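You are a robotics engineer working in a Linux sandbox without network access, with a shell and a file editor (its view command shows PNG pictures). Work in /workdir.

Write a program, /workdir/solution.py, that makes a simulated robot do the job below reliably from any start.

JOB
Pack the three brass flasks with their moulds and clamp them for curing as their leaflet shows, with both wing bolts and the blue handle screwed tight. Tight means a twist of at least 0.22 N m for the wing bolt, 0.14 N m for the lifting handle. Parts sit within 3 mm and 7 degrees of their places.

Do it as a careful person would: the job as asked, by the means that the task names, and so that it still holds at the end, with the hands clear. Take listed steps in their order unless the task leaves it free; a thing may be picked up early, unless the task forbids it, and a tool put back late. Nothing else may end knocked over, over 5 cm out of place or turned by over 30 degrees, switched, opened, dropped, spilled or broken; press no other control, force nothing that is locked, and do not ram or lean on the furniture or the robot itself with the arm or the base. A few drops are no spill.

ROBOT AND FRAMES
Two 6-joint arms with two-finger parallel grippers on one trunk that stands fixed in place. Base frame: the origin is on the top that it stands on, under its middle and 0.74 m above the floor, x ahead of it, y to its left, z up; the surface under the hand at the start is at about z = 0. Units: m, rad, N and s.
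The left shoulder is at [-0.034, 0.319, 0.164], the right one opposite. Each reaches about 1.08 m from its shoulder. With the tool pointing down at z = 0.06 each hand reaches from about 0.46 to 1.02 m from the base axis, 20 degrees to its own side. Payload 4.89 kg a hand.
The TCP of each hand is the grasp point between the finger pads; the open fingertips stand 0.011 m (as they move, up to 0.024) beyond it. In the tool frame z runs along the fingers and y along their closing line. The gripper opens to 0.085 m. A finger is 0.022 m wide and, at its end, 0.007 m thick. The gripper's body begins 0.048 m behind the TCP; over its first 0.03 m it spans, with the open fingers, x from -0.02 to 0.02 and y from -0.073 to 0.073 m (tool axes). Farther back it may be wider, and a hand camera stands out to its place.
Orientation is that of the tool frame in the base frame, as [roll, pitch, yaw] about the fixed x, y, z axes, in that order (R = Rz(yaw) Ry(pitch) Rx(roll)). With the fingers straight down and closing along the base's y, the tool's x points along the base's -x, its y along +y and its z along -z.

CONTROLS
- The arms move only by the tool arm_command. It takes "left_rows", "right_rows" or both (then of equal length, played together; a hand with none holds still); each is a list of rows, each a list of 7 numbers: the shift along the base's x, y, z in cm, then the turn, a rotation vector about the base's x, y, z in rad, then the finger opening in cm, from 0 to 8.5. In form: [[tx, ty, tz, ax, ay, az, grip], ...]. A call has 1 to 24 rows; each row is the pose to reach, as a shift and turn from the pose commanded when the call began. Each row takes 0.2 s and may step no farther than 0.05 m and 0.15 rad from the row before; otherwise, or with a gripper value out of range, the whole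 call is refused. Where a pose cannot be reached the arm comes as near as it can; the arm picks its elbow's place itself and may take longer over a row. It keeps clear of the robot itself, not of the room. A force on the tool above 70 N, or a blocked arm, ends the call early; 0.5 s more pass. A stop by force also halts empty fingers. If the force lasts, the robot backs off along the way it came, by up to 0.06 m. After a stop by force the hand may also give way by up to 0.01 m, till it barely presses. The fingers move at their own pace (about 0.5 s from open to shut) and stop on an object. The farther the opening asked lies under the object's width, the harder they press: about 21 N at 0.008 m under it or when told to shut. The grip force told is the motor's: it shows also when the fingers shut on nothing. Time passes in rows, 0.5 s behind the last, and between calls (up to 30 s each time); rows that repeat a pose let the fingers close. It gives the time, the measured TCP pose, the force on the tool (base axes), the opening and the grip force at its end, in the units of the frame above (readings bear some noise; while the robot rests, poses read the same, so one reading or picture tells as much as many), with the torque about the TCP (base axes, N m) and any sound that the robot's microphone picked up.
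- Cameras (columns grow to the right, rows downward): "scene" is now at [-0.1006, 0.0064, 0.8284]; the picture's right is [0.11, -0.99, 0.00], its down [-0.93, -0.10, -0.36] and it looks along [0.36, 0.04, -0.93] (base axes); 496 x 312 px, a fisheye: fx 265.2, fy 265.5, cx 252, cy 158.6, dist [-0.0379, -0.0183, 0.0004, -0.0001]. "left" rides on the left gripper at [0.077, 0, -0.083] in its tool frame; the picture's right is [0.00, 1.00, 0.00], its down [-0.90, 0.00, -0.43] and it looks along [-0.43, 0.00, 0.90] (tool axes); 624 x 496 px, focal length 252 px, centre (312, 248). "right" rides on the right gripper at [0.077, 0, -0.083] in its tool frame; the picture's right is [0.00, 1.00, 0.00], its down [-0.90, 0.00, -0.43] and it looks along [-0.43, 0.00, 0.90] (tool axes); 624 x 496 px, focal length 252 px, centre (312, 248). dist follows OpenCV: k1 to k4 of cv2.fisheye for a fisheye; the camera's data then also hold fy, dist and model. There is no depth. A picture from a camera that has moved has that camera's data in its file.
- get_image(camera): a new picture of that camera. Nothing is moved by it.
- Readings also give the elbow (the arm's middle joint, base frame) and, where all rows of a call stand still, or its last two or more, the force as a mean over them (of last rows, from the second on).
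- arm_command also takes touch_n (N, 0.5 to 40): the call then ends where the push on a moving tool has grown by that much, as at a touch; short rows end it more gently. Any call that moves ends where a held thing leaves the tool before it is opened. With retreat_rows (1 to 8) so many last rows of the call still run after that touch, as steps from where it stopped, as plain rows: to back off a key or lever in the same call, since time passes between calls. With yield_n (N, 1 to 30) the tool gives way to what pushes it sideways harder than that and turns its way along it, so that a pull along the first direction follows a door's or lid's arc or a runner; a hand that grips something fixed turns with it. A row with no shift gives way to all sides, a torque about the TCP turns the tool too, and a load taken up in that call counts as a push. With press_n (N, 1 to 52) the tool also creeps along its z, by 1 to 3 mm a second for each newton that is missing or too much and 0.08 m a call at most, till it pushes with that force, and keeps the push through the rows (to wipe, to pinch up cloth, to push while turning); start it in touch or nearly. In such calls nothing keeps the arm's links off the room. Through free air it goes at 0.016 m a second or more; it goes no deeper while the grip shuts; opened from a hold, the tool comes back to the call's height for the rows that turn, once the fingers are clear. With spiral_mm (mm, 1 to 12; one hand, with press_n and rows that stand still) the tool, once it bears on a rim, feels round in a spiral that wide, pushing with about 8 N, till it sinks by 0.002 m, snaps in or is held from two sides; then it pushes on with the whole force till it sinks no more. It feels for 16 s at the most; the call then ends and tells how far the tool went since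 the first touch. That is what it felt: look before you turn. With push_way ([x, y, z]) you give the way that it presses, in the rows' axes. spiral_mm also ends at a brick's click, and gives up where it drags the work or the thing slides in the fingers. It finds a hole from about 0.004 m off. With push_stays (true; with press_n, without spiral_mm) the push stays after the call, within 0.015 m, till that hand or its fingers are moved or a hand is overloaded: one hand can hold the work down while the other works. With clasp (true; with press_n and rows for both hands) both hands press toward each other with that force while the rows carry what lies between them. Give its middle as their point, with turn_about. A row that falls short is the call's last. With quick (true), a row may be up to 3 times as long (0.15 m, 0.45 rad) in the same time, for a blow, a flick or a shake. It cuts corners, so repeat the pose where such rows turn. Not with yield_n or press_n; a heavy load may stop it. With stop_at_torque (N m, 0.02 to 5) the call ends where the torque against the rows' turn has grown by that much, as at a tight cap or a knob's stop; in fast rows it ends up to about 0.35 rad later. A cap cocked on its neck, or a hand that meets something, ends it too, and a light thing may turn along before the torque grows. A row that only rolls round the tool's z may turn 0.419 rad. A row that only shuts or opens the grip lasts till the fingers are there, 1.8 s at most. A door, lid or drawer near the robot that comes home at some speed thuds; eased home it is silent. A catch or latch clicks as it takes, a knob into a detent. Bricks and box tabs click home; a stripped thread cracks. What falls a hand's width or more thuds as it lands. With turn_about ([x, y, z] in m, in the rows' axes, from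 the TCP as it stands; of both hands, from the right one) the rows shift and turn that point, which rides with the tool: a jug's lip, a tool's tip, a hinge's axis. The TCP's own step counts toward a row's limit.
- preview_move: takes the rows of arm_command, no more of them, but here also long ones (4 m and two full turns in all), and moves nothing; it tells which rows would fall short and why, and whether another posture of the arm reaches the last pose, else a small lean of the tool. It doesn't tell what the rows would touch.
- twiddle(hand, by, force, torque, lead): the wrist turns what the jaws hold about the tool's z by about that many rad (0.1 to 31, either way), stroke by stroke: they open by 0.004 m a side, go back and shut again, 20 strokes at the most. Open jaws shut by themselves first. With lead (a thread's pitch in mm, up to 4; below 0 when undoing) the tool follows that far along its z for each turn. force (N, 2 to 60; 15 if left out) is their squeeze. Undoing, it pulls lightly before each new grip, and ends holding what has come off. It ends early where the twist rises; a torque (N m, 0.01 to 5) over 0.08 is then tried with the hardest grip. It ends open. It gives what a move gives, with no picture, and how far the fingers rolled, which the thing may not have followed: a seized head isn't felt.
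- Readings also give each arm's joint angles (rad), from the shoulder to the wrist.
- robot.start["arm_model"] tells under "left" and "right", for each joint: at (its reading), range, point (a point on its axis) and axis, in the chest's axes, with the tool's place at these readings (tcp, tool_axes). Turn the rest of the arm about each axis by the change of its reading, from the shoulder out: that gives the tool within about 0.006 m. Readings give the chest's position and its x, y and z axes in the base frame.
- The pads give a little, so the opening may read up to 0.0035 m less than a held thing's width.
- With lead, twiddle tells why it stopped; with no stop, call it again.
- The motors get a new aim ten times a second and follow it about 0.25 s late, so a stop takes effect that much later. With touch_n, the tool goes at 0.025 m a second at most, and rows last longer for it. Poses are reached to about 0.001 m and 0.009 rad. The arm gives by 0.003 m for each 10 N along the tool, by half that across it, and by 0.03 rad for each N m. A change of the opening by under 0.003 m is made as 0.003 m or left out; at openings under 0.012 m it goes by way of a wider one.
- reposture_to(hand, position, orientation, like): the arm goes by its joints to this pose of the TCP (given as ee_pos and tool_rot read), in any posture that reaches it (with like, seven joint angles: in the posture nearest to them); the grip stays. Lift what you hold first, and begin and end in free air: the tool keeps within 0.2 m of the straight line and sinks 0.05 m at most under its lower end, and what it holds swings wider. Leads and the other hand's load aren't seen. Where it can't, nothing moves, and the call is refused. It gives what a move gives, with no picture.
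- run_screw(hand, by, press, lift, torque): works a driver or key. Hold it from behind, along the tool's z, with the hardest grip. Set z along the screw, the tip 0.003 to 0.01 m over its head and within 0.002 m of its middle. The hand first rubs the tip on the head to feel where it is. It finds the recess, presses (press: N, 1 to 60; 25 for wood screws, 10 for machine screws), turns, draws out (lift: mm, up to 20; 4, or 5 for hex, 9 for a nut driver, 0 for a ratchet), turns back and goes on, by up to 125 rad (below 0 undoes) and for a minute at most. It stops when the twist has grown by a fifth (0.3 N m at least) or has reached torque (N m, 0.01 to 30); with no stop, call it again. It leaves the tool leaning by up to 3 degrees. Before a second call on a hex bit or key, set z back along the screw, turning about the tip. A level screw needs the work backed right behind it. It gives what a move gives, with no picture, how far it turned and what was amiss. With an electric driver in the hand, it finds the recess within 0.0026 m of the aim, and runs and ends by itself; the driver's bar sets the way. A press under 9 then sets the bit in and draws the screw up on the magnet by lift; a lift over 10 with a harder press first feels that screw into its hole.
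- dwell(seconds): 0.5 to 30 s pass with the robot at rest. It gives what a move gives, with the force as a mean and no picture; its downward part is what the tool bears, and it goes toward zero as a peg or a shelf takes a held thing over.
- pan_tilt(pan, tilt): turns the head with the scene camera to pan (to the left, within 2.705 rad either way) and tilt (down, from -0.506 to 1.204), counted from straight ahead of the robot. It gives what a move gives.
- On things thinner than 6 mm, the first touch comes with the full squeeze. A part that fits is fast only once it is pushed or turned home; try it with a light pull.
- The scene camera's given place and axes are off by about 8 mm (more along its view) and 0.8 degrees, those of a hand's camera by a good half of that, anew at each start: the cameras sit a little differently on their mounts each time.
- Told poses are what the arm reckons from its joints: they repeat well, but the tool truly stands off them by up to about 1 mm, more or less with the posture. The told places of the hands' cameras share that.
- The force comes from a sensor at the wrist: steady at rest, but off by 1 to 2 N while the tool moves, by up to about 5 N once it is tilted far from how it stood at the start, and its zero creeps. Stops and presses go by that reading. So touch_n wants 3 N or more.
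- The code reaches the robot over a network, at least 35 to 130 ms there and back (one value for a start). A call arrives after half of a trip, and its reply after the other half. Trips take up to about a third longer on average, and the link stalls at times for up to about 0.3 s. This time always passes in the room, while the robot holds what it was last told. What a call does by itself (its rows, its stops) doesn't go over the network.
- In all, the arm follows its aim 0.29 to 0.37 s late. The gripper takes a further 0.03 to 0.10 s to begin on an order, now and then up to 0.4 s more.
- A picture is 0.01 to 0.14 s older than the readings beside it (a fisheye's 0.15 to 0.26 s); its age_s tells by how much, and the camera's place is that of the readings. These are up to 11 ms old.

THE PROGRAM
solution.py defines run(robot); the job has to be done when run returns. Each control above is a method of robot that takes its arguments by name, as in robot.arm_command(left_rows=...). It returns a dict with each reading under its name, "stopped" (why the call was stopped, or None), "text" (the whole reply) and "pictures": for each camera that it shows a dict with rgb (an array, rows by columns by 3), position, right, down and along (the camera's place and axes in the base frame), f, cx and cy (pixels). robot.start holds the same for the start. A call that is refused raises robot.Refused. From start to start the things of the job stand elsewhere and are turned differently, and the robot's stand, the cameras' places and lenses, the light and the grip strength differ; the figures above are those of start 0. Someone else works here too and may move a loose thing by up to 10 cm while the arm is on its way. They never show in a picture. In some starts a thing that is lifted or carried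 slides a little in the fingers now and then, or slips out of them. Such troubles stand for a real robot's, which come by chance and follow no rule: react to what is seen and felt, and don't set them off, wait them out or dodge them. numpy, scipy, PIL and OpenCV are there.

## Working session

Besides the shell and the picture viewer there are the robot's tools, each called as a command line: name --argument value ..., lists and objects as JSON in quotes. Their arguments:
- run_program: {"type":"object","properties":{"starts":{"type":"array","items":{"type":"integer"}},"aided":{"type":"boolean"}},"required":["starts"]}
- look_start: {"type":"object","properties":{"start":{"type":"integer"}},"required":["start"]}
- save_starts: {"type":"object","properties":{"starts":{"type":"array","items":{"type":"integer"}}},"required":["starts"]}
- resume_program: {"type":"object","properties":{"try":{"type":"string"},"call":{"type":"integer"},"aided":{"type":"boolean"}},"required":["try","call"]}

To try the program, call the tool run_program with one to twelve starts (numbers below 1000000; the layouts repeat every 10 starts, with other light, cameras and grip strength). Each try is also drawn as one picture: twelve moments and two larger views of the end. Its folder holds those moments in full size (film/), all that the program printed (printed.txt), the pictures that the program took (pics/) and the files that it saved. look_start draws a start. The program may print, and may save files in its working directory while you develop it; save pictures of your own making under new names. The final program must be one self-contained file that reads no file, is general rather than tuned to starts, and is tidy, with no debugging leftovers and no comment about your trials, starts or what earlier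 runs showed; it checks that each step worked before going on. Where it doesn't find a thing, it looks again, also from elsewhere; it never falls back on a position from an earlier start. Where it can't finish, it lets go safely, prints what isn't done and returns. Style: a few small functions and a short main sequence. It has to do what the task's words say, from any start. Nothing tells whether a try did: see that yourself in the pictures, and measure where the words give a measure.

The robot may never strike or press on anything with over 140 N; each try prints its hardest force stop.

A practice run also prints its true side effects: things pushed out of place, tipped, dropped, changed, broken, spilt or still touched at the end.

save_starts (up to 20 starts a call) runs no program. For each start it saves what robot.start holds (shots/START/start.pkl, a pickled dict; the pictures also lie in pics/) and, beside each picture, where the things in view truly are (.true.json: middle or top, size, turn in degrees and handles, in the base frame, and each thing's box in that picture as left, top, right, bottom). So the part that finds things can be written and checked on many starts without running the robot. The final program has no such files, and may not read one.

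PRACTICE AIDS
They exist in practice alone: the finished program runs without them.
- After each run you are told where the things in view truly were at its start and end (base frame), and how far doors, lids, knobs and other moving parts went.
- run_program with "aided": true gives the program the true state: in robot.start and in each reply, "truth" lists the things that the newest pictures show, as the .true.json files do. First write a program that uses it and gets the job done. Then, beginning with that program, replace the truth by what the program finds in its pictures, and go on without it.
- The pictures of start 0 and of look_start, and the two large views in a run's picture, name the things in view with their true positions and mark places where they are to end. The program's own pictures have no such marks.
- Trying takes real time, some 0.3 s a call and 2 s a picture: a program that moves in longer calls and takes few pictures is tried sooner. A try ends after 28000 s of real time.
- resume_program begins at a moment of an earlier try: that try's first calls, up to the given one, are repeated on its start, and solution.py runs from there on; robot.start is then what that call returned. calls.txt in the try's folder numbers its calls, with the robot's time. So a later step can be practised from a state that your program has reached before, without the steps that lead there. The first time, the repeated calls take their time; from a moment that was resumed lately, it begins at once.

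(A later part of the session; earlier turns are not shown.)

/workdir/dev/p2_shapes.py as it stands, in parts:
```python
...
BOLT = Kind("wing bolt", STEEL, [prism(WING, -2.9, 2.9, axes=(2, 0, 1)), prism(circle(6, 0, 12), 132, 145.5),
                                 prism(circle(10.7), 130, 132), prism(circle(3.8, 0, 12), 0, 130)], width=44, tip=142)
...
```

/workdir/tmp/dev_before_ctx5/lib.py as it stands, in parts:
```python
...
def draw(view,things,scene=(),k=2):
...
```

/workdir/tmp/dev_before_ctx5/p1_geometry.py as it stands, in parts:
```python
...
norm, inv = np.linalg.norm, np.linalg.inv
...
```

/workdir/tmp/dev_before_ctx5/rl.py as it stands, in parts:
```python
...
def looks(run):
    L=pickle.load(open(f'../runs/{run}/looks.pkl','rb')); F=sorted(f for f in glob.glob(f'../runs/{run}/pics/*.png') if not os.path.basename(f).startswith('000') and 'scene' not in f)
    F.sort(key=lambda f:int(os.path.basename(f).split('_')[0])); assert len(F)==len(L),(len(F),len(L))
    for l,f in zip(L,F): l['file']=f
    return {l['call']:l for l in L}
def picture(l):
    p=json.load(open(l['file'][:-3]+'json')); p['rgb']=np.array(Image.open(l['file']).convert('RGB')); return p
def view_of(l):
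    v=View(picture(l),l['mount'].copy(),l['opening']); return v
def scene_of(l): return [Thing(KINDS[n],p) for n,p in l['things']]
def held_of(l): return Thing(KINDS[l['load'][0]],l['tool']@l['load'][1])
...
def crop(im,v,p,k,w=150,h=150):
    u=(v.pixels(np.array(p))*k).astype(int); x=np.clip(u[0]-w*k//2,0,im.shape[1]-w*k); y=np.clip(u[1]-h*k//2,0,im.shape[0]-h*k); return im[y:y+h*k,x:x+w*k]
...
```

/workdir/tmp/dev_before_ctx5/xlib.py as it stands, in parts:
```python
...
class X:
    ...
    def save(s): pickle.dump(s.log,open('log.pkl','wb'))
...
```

View /workdir/runs/028_start14/film.png

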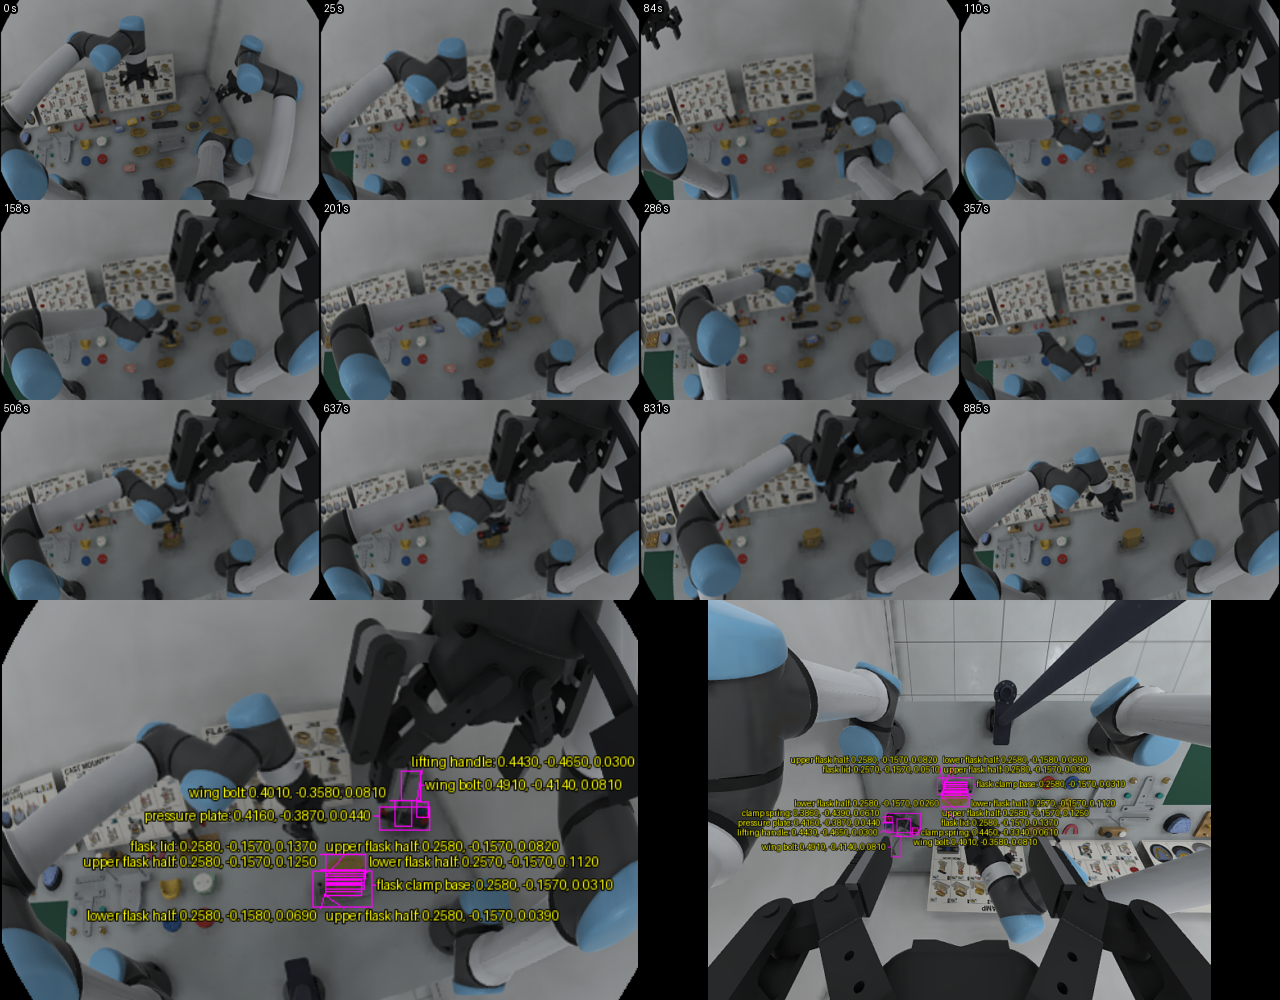

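```bash
cd /workdir/runs; sed -n '176,215p' 028_start14/log.txt | cut -c1-300; echo; echo ==== 18; awk '/== handle/{f=1} f' 028_start18/log.txt | cut -c1-260 | head -90
```

```text
 344  594.6 refit 0.4 spring+0 s 0.88 moved [-0.4 -0.5  0. ] err [ 0.8 -0.2 -0.3] yaw 22.7 tilt 0
 344  594.6 insert spring on seat [   0.3   -0.8 -120.5] on base [ 0.7 60.2 59.9]
 344  594.6 == handle
 348  603.3 refit 0.5 handle+0 s 0.89 moved [-0.5  1.  -0.3] 
 352  610.5 take handle left cost 7.4 tilt 8 aside 0 w 0.0340 g 39.9
 355  615.5 sight_load handle s 0.55/0.77 slid [ 1.4  0.1 -0.   0.  -0. ] (free [ 0.1 -2.3 -0.6]) 
 355  615.5 refit 0.3 pressure plate+2 s 0.76 moved [ 0.5 -0.1  0.2] err [ 0.2  1.5 -0.8] yaw 0.4 tilt 0
 358  637.0    ! left  ['the left tool went since the first touch: [-0.0004, -0.0005, 0.0]'] [1.9, 0.0, 3.6]
 358  637.0 set_down left False miss [-0.2 -0.7  2.5 -0.1 -0.2  1.2] F [1.9 0.  3.6]
 361  639.6 sight_load handle s 0.62/0.81 slid [ 0.1  0.  -0.  -0.1  0. ] (free [-1.6 -1.9  0.3]) 
 361  639.6 refit    0.3 FAILED the pressure plate is not where it should be
 361  639.6 insert  handle  FAILED the pressure plate is not where it should be
 361  639.6 == recover
 366  667.3    ! left  ['the left tool went since the first touch: [-0.003, 0.001, -0.005]'] [0.0, -0.5, -0.5]
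 368  669.9 put_back left 
 389  702.5 refit    0.3 FAILED the pressure plate is not where it should be
 389  702.5 recover  FAILED the pressure plate is not where it should be
 389  702.5 == recover
 410  732.7 refit    0.3 FAILED the pressure plate is not where it should be
 410  732.7 recover  FAILED the pressure plate is not where it should be
 410  732.7 == recover
 430  761.6 refit    0.3 FAILED the pressure plate is not where it should be
 430  761.6 recover  FAILED the pressure plate is not where it should be
 430  761.6 == recover
 450  791.2 refit    0.3 FAILED the pressure plate is not where it should be
 450  791.2 recover  FAILED the pressure plate is not where it should be
 450  791.2 == recover
 471  821.9 refit    0.3 FAILED the pressure plate is not where it should be
 471  821.9 recover  FAILED the pressure plate is not where it should be
 471  821.9 == recover
 492  852.5 refit    0.3 FAILED the pressure plate is not where it should be
 492  852.5 recover  FAILED the pressure plate is not where it should be
 492  852.5 == recover
 513  882.9 refit    0.3 FAILED the pressure plate is not where it should be
 513  882.9 recover  FAILED the pressure plate is not where it should be
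 515  884.8 end

==== 18
 251  433.2 == handle
 253  436.9 refit 0.5 handle+0 s 0.77 moved [-1.5 -0.2  0.1] 
 257  444.0 take handle left cost 7.5 tilt 8 aside 0 w 0.0340 g 37.8
 260  448.2 sight_load handle s 0.71/0.72 slid [ 0.4 -0.   0.   0.  -0. ] (free [ 0.8  0.1 -0.3]) 
 260  448.2 refit 0.3 pressure plate+2 s 0.62 moved [-0.2 -0.2 -0.4] err [-0.8  0.3 -0.8] yaw -0.1 tilt 0
 262  452.7 set_down left True miss [ 0.3 -0.2  0.3 -0.1 -0.1  0.3] F [-0.8  0.3  0.4]
 265  455.3 refit 0.3 pressure plate+2 s 0.62 moved [0.1 0.8 0.2] err [-0.7  1.1 -0.8] yaw 0.1 tilt 0
 265  455.3 refit 0.4 handle+0 s 0.77 moved [ 0.5 -0.3 -1.9] 
 265  455.3 insert handle on seat [  0.3  -1.1 -32.1] on base [ -0.1   0.1 147. ]
 265  455.3 == tighten
 267  459.2 find_screw handle s 0.79 moved [ -0.1   0.1 153. ] 
 276  472.1 stroke left handle 3.14 0.22 1 idle 1/1 4 at [ 311.2 -158.5  217. ] F [-1.3  2.3  8.6] w 34.0 g 38
 283  482.7 stroke left handle 3.14 0.22 1 idle 2/1 4 at [ 311.9 -158.9  216.8] F [-1.4  1.3  8.8] w 34.0 g 38
 290  493.2 stroke left handle 3.14 0.22 1 idle 0/1 4 at [ 311.9 -158.9  215.6] F [ 1.  -1.2  6.1] w 34.0 g 38
 297  503.7 stroke left handle 3.14 0.22 1 idle 1/0 3 at [ 311.8 -159.   215.2] F [-0.8  0.4  6.1] w 34.0 g 38
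 304  514.2 stroke left handle 3.14 0.22 1 idle 0/1 4 at [ 311.5 -158.9  214.9] F [-1.5  2.   8.2] w 34.0 g 38
 311  524.7 stroke left handle 3.14 0.22 1 idle 1/0 4 at [ 311.5 -159.   214.3] F [-0.7  0.9  8.6] w 34.0 g 38
 318  535.2 stroke left handle 3.14 0.22 1 idle 1/0 5 at [ 311.7 -158.7  213.3] F [ 0.8 -1.5  5.3] w 34.0 g 38
 334  553.1 stroke left handle 3.14 0.22 0 idle 2/1 4 5 6 4 3 5 3 12 24 25 at [ 311.8 -159.   212.9] F [-0.7  2.6 21.2] w 34.0 g 38
 337  555.5 tighten handle 0.22 base 312,-159 26:0,-1/0 39:0,0/0 51:1,0/0 69:0,-1/-1 82:0,-1/-1 94:0,-1/-1 112:1,-1/-1 125:1,-1/-1 137:1,-1/-1 151:0,-1/-1
 337  555.5 == square up
 344  569.8 refit 0.3 base+0 s 0.61 moved [-0.2  0.4 -0.8] err [-0.5  0.3  0.2] yaw 0.1 tilt 0
 344  569.8 refit 0.3 pressure plate+3 s 0.57 moved [ 0.1 -1.5 -1. ] err [-0.5  0.7 -0.8] yaw 0.1 tilt 0
 345  569.8 square_up pressure plate handle base 312,-159 26:0,-1/0 39:0,0/0 51:1,0/0 69:0,-1/-1 82:0,-1/-1 94:0,-1/-1 112:1,-1/-1 125:1,-1/-1 137:1,-1/-1 151:0,-1/-1
 345  569.8 == wing bolt
 347  573.4 refit 0.5 wing bolt+0 s 0.74 moved [ 0.3 -1.9  0.3] err [-0.4 -1.3  0.3] yaw -0.8 tilt 1
 351  580.1 take wing bolt left cost 0.2 tilt -0 aside 0 w 0.0439 g 38.2
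 360  604.8 refit 0.3 pressure plate+3 s 0.65 moved [ 0.1 -0.7 -0.6] err [-0.4 -0.  -0.8] yaw -0.6 tilt 0
 360  604.8 refit 0.3 pressure plate+3 s 0.60 moved [-0.   0.8  0.7] err [-0.5  0.7 -0.8] yaw 0.2 tilt 0
 360  604.8 sight_bolt left s 0.58 change [-10.2   5.    0.    1.6   1.6  -0. ] other right 
 360  604.8 refit 0.3 pressure plate+3 s 0.59 moved [0.  0.1 0.1] err [-0.5  0.8 -0.8] yaw 0.2 tilt 0
 362  607.5 set_down left False miss [  1.    0.1 122.8   0.3  -0.   -0.1] F [-0.5  0.6  0.4]
 375  634.8 refit 0.3 pressure plate+3 s 0.64 moved [ 0.1 -0.8 -0.6] err [-0.3  0.  -0.8] yaw -0.4 tilt 0
 375  634.8 refit 0.3 pressure plate+3 s 0.58 moved [0.7 0.4 1.4] err [ 0.3  0.4 -0.8] yaw 1.0 tilt 0
 375  634.8 sight_bolt left s 0.64 change [-11.4  -1.5  -0.1  -0.4   2.9  -0. ] other right 
 375  634.8 refit 0.3 pressure plate+3 s 0.57 moved [0.2 0.  0.2] err [ 0.5  0.5 -0.8] yaw 1.2 tilt 0
 377  638.7 set_down left False miss [ 0.5 -1.4 95.9 -0.   0.2 -0. ] F [-1.6  0.6  0.1]
 389  664.9 refit 0.3 pressure plate+3 s 0.63 moved [-0.5 -0.6 -1.7] err [-0.1 -0.1 -0.8] yaw -0.5 tilt 0
 389  664.9 refit 0.3 pressure plate+3 s 0.65 moved [-0.4  0.4  0.3] err [-0.5  0.3 -0.8] yaw -0.1 tilt 0
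 389  664.9 sight_bolt left s 0.64 change [-11.    2.   -0.    0.8   2.5   0. ] other right 
 389  664.9 refit 0.3 pressure plate+3 s 0.65 moved [-0. -0.  0.] err [-0.5  0.3 -0.8] yaw -0.1 tilt 0
 393  674.0 set_down left False miss [ 1.  -0.5 -6.2  0.  -0.4 -0. ] F [ 0.8  0.9 -0.6]
 404  700.0 refit 0.3 pressure plate+3 s 0.64 moved [1.4 0.  4.4] err [-0.1 -0.7 -0.8] yaw -0.8 tilt 0
 404  700.0 refit 0.3 pressure plate+3 s 0.67 moved [-0.7  0.7  0.6] err [-0.8 -0.  -0.8] yaw -0.2 tilt 0
 404  700.0 sight_bolt left s 0.58 change [ 8.7 -0.5  0.  -0.3 -1.9 -0. ] other right 
 404  700.0 refit 0.3 pressure plate+3 s 0.67 moved [ 0.  -0.   0.1] err [-0.8 -0.  -0.8] yaw -0.1 tilt 0
 408  709.3 set_down left False miss [-0.3  0.7 -5.7  0.1  0.2 -0.1] F [-0.9  0.4 -0.3]
 418  733.9 refit 0.3 pressure plate+3 s 0.63 moved [-1.1 -0.2  3.9] err [ 0.2 -0.2 -0.8] yaw -1.2 tilt 0
 418  733.9 refit 0.3 pressure plate+3 s 0.67 moved [-1.1  0.1  0.5] err [-0.9 -0.1 -0.8] yaw -0.8 tilt 0
 418  733.9 sight_bolt left s 0.60 change [ 5.3 -0.5  0.   0.  -0.1 -0. ] other right 
 418  733.9 refit 0.3 pressure plate+3 s 0.67 moved [-0. -0.  0.] err [-1.  -0.1 -0.8] yaw -0.7 tilt 0
 420  737.8 set_down left False miss [-10.1   0.   95.7   0.   -0.   -0.1] F [-1.1 -0.1  0.9]
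 430  761.9 refit 0.3 pressure plate+3 s 0.65 moved [ 1.2 -0.1 -0.3] err [ 0.2 -0.2 -0.8] yaw -1.1 tilt 0
 430  761.9 refit 0.3 pressure plate+3 s 0.60 moved [-0.8  0.3  0.4] err [-0.6  0.1 -0.8] yaw -0.6 tilt 0
 430  761.9 sight_bolt left s 0.53 change [ 4.7  0.2  0.   0.1 -1.6 -0. ] other right 
 430  761.9 refit 0.3 pressure plate+3 s 0.60 moved [0. 0. 0.] err [-0.6  0.1 -0.8] yaw -0.6 tilt 0
 432  765.8 set_down left False miss [-10.5  -1.1  96.1  -0.1  -0.   -0.1] F [-1.1  1.   0.4]
 433  766.9 insert  wing bolt  FAILED the wing bolt does not go into its place
 433  766.9 == recover
 436  773.9    play failed: the left arm fell short miss [-0.1  0.3  8.3 -0.2 -0.2 -0. ] F [-2.4  1.1 14.2] at [ 496.8 -318.2  198. ] q [0.89, 0.91, 0.66, 1.66, 1.6, -0.87] 
 436  773.9 put_back  left FAILED the left arm fell short
 436  773.9 recover  FAILED the left arm fell short
 436  773.9 == recover
 437  776.7    play failed: the left arm fell short miss [-0.  -0.  -8.3  0.1  0.1  0.1] F [-1.   0.5 -1.5] at [ 462.6 -312.5  220.2] q [0.92, 0.83, 0.74, 1.66, 1.6, -0.84] 
 437  776.7 put_back  left FAILED the left arm fell short
 437  776.7 recover  FAILED the left arm fell short
 437  776.7 == recover
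 443  791.3 put_back left 
 464  825.6 refit 0.3 pressure plate+3 s 0.58 moved [0.3 0.1 0.5] err [-0.3  0.3 -0.8] yaw -0.3 tilt 0
 464  825.6 recognise 9 views, missing ['wing bolt']
 474  843.9 recognise 13 views, missing ['wing bolt']
 482  861.0 recognise 17 views, missing ['wing bolt']
 497  897.5 recognise 21 views, missing ['wing bolt']
 508  921.3 recognise 25 views, missing ['wing bolt']
 508  921.3 recover  FAILED the wing bolt is not to be found
 508  921.3 == recover
 528  953.6 refit 0.3 pressure plate+3 s 0.58 moved [0.3 0.2 0.4] err [-0.3  0.4 -0.8] yaw -0.2 tilt 0
 528  953.6 recognise 9 views, missing ['wing bolt']
 538  971.8 recognise 13 views, missing ['wing bolt']
 546  989.0 recognise 17 views, missing ['wing bolt']
 562 1026.5 recognise 21 views, missing ['wing bolt']
 573 1051.5 recognise 25 views, missing ['wing bolt']
 573 1051.5 recover  FAILED the wing bolt is not to be found
 573 1051.5 == recover
 595 1086.3 refit 0.3 pressure plate+3 s 0.57 moved [ 0.1 -0.3 -0. ] err [-0.4  0.3 -0.8] yaw -0.3 tilt 0
 595 1086.3 recognise 9 views, missing ['wing bolt']
 605 1104.3 recognise 13 views, missing ['wing bolt']
 613 1121.3 recognise 17 views, missing ['wing bolt']
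 629 1158.6 recognise 21 views, missing ['wing bolt']
 639 1181.5 recognise 25 views, missing ['wing bolt']
```

```bash
cd /workdir/runs; for s in 19 16; do echo ==== $s; awk '/== square up/{f=1} f' 028_start$s/log.txt | grep -v "stroke\|pressure plate+3 s" | cut -c1-220 | head -48; done
```

```text
==== 19
 352  559.1 == square up
 358  568.4 refit 0.3 base+0 s 0.44 moved [-0.2  1.1  2.8] err [ 0.3 -0.9  0.2] yaw 0.8 tilt 0
 360  572.6 find_screw handle s 0.70 moved [ -0.7   0.3 118.9] 
 373  590.6 refit 0.3 base+0 s 0.46 moved [ 0.1  0.  -0. ] err [ 0.4 -0.9  0.2] yaw 0.8 tilt 0
 374  590.6 square_up pressure plate handle base 263,-154 26:1,1/0 39:1,1/0 51:0,0/0 69:0,-1/0 82:0,-1/0 94:1,-1/0 112:1,-1/-1 125:0,-2/-1 137:1,-1/-1 151:0,-1/0
 374  590.6 == wing bolt
 377  596.5 refit 0.5 wing bolt+0 s 0.68 moved [ 0.6 -1.5  0.5] 
 381  603.5 take wing bolt left cost 0.3 tilt -0 aside 0 w 0.0441 g 21.7
 390  626.3 sight_bolt left s 0.50 change [ 0.6  4.4  0.1  2.  -0.2  0. ] other right 
 394  635.2 set_down left True miss [ 0.3 -0.1 -0.2 -0.1  0.  -0.1] F [ 1.4 -1.7  1. ]
 397  637.7 refit 0.4 wing bolt+0 s 0.57 moved [ 0.3  2.5 -0.4] 
 397  637.7 insert wing bolt on seat [  0.5   5.1 179.6] on base [ 10.1  64.3 179.6]
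 397  637.7 == wing bolt
 399  641.6 refit 0.5 wing bolt+0 s 0.62 moved [ 0.1 -1.2  1.6] 
 403  648.4 take wing bolt left cost 2.2 tilt 24 aside 0 w 0.0441 g 21.4
 412  671.5 sight_bolt left s 0.66 change [ 0.2  3.9  0.3  1.2 -0.1  0.1] other right 
 416  680.4 set_down left True miss [-0.5 -0.3  0.3 -0.2 -0.  -0. ] F [ 0.4 -0.2  1.6]
 419  682.7 refit 0.4 wing bolt+0 s 0.57 moved [-0.5  0.1 -0.6] 
 419  682.7 insert wing bolt on seat [ -0.4  -0.3 179.4] on base [-10.  -59.6 179.4]
 419  682.7 == tighten
 421  686.2 find_screw  wing bolt FAILED the wing bolt is not where it should be
 421  686.2 tighten  wing bolt 0.14 FAILED the wing bolt is not where it should be
 421  686.2 == recover
 442  718.2 recognise 9 views, missing []
 442  718.2 recover []
 442  718.2 tighten handle 0.22 
 442  718.2 == tighten
 444  722.7 find_screw  wing bolt FAILED the wing bolt is not where it should be
 444  722.7 tighten  wing bolt 0.14 FAILED the wing bolt is not where it should be
 444  722.7 == recover
 465  754.5 recognise 9 views, missing []
 465  754.5 recover []
 465  754.5 tighten handle 0.22 
 465  754.5 == tighten
 467  759.0 find_screw  wing bolt FAILED the wing bolt is not where it should be
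 467  759.0 tighten  wing bolt 0.14 FAILED the wing bolt is not where it should be
 467  759.0 == recover
 488  791.1 recognise 9 views, missing []
 488  791.1 recover []
 488  791.1 tighten handle 0.22 
 488  791.1 == tighten
 490  795.6 find_screw  wing bolt FAILED the wing bolt is not where it should be
 490  795.6 tighten  wing bolt 0.14 FAILED the wing bolt is not where it should be
 490  795.6 == recover
 511  827.9 recognise 9 views, missing []
 511  827.9 recover []
 511  827.9 tighten handle 0.22 
 511  827.9 == tighten
==== 16
 417  772.0 == square up
 423  785.4 refit 0.3 base+0 s 0.54 moved [0.3 1.2 0.6] err [ 0.2 -0.8  0.2] yaw 0.3 tilt 0
 424  785.4 square_up pressure plate handle base 286,-361 26:0,0/-1 39:1,0/-1 51:0,0/0 69:0,0/0 82:0,0/0 94:0,-1/0 112:0,0/0 125:0,0/0 137:0,0/0 151:0,-2/-1
 424  785.4 == wing bolt
 430  800.9 refit 0.5 wing bolt+0 s 0.78 moved [0.8 2.6 1.1] 
 434  807.2 take wing bolt right cost 12.5 tilt -0 aside 0 w 0.0440 g 31.3
 441  823.9 sight_bolt right s 0.77 change [-0.2 -1.3 -0.  -0.3  0.1 -0.1] other left 
 445  832.7 set_down right True miss [-0.2  0.5 -0.1  0.   0.   0. ] F [0.3 0.3 0.8]
 448  835.1 refit 0.4 wing bolt+0 s 0.79 moved [0.4 0.7 0. ] 
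 448  835.1 insert wing bolt on seat [0.4 0.7 0. ] on base [-10.3  59.7   0. ]
 448  835.1 == wing bolt
 451  843.2 refit 0.5 wing bolt+0 s 0.75 moved [-0.2  0.9  1.1] 
 455  849.4 take wing bolt right cost 14.9 tilt 24 aside 0 w 0.0440 g 32.1
 461  864.5 sight_bolt right s 0.71 change [0.  2.  0.1 0.5 0.1 0.1] other left 
 465  873.5 set_down right True miss [ 1.1  0.   1.1 -0.1 -0.  -0.1] F [2.6 1.5 2.6]
 468  876.0 refit 0.4 wing bolt+0 s 0.72 moved [ 0.1  1.6 -0.5] 
 468  876.0 insert wing bolt on seat [ -0.4   3.  179.5] on base [ 10.2 -56.  179.5]
 468  876.0 == tighten
 472  887.7 find_screw wing bolt s 0.51 moved [-1.5 -0.  -0.8] 
 577 1013.5 tighten wing bolt 0.14 base 286,-361 26:0,0/-1 39:1,-1/-1 51:0,-1/0 69:0,0/0 82:0,-1/0 94:-1,-2/0 112:0,-1/0 125:-1,0/0 137:0,-1/0 151:-1,0/1
 577 1013.5 == tighten
 581 1025.2 find_screw wing bolt s 0.68 moved [ 0.4 -2.9  0.6] 
 678 1150.0 tighten wing bolt 0.32 base 286,-361 26:0,-1/-1 39:0,-1/-1 51:0,-1/0 69:-1,0/0 82:-1,-1/0 94:-1,-2/0 112:-1,-1/0 125:-1,-1/0 137:-1,-1/0 151:-1,-1/0
 678 1150.0 == tighten
 684 1163.7 find_screw  wing bolt FAILED the wing bolt is not where it should be
 684 1163.7 tighten  wing bolt 0.32 FAILED the wing bolt is not where it should be
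 684 1163.7 == recover
 704 1196.7 recognise 9 views, missing []
 704 1196.7 recover []
 704 1196.7 == spring
 704 1196.7 insert  spring  FAILED there is no room to take the spring
 704 1196.7 == recover
 724 1232.3 refit 0.3 pressure plate+2 s 0.54 moved [ 0.  -0.2  0.1] err [ 0.3 -0.4 -0.8] yaw 0.4 tilt 0
 724 1232.3 recognise 9 views, missing []
 724 1232.3 recover [('sprin', [273.0, -303.0, 154.0], 0)]
 724 1232.3 tighten handle 0.22 
 724 1232.3 tighten wing bolt 0.14 
 724 1232.3 tighten wing bolt 0.32 
 724 1232.3 == tighten
 726 1235.5 find_screw  wing bolt FAILED the wing bolt is not where it should be
 726 1235.5 tighten  wing bolt 0.32 FAILED the wing bolt is not where it should be
 726 1235.5 == recover
 746 1268.4 recognise 9 views, missing []
 746 1268.4 recover []
 746 1268.4 tighten handle 0.22 
 746 1268.4 tighten wing bolt 0.14 
 746 1268.4 tighten wing bolt 0.32 
 746 1268.4 == tighten
```

```bash
cd /workdir/dev; cat > t47.py <<'E'
from t42 import *
ims=[]
L=looks('028_start18'); ks=sorted(L); cs=[c for c in ks if L[c]['load'] and L[c]['load'][0]=='wing bolt'][:3]
for c in cs[:1]:
    l=L[c]; n=L[ks[ks.index(c)+1]]; h=held_of(l)
    for x in (l,n):
        v=view_of(x); sc=scene_of(x)
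        ims.append(crop(cv2.resize(picture(x)['rgb'],None,fx=3,fy=3,interpolation=cv2.INTER_CUBIC),v,h.place+[0,0,.05],3,200,230))
        ims.append(crop(draw(v,[h],sc,k=3),v,h.place+[0,0,.05],3,200,230))
save(ims,cols=2)
E
python3 t47.py
```

```text
(no output)
```

View /workdir/tmp/v.png

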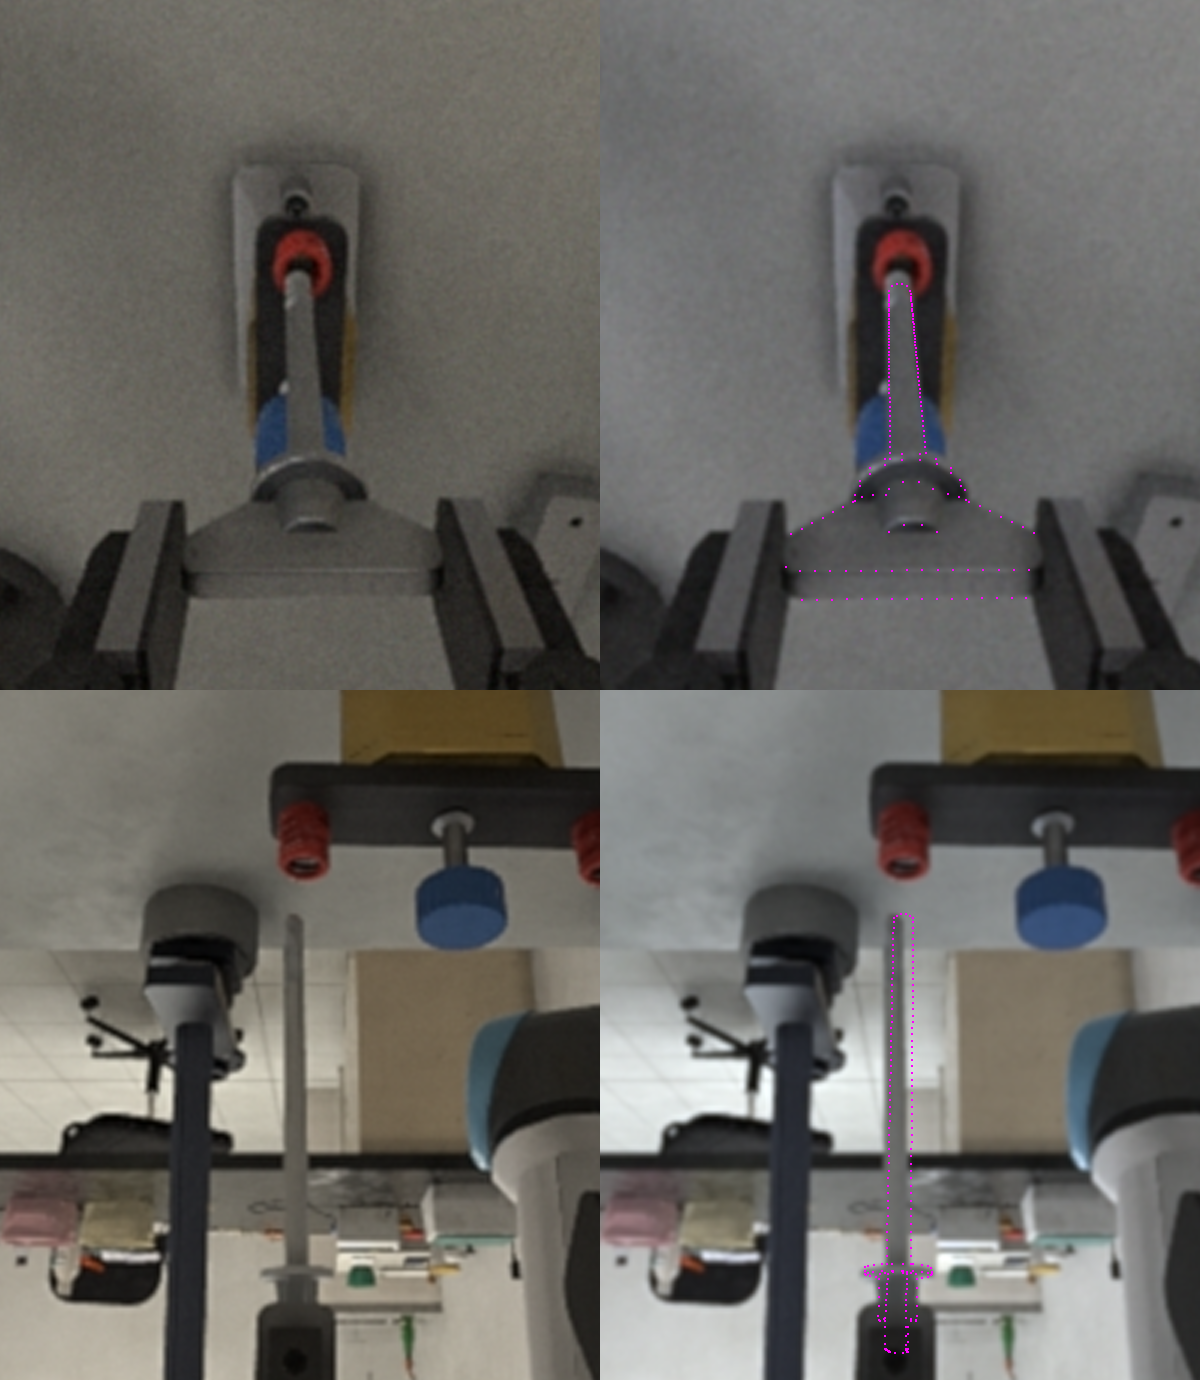

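```bash
cd /workdir/dev; cat > t48.py <<'E'
from t42 import *
ims=[]
for run,c in (('028_start19',397),('028_start19',421),('028_start16',472),('028_start16',684)):
    L=looks(run); l=L[c]; v=view_of(l); sc=scene_of(l); h=min((t for t in sc if t.kind is BOLT),key=lambda t:norm((t.place-l['tool'][:3,3])[:2]))
    print(h.place*1000,[(x['centre'],x['yaw'],x['tilt']) for x in l['truth'] if 'bolt' in x['name']])
    p=h.place+[0,0,.13]
    ims.append(crop(cv2.resize(picture(l)['rgb'],None,fx=3,fy=3,interpolation=cv2.INTER_CUBIC),v,p,3,120,150))
    ims.append(crop(draw(v,[h],[],k=3),v,p,3,120,150))
save(ims,cols=4)
E
python3 t48.py
```

```text
[273.  -95.7  58. ] []
[273.4 -90.5  58.1] []
[ 275.9 -302.1   58. ] []
[ 274.2 -302.9   50.7] []
```

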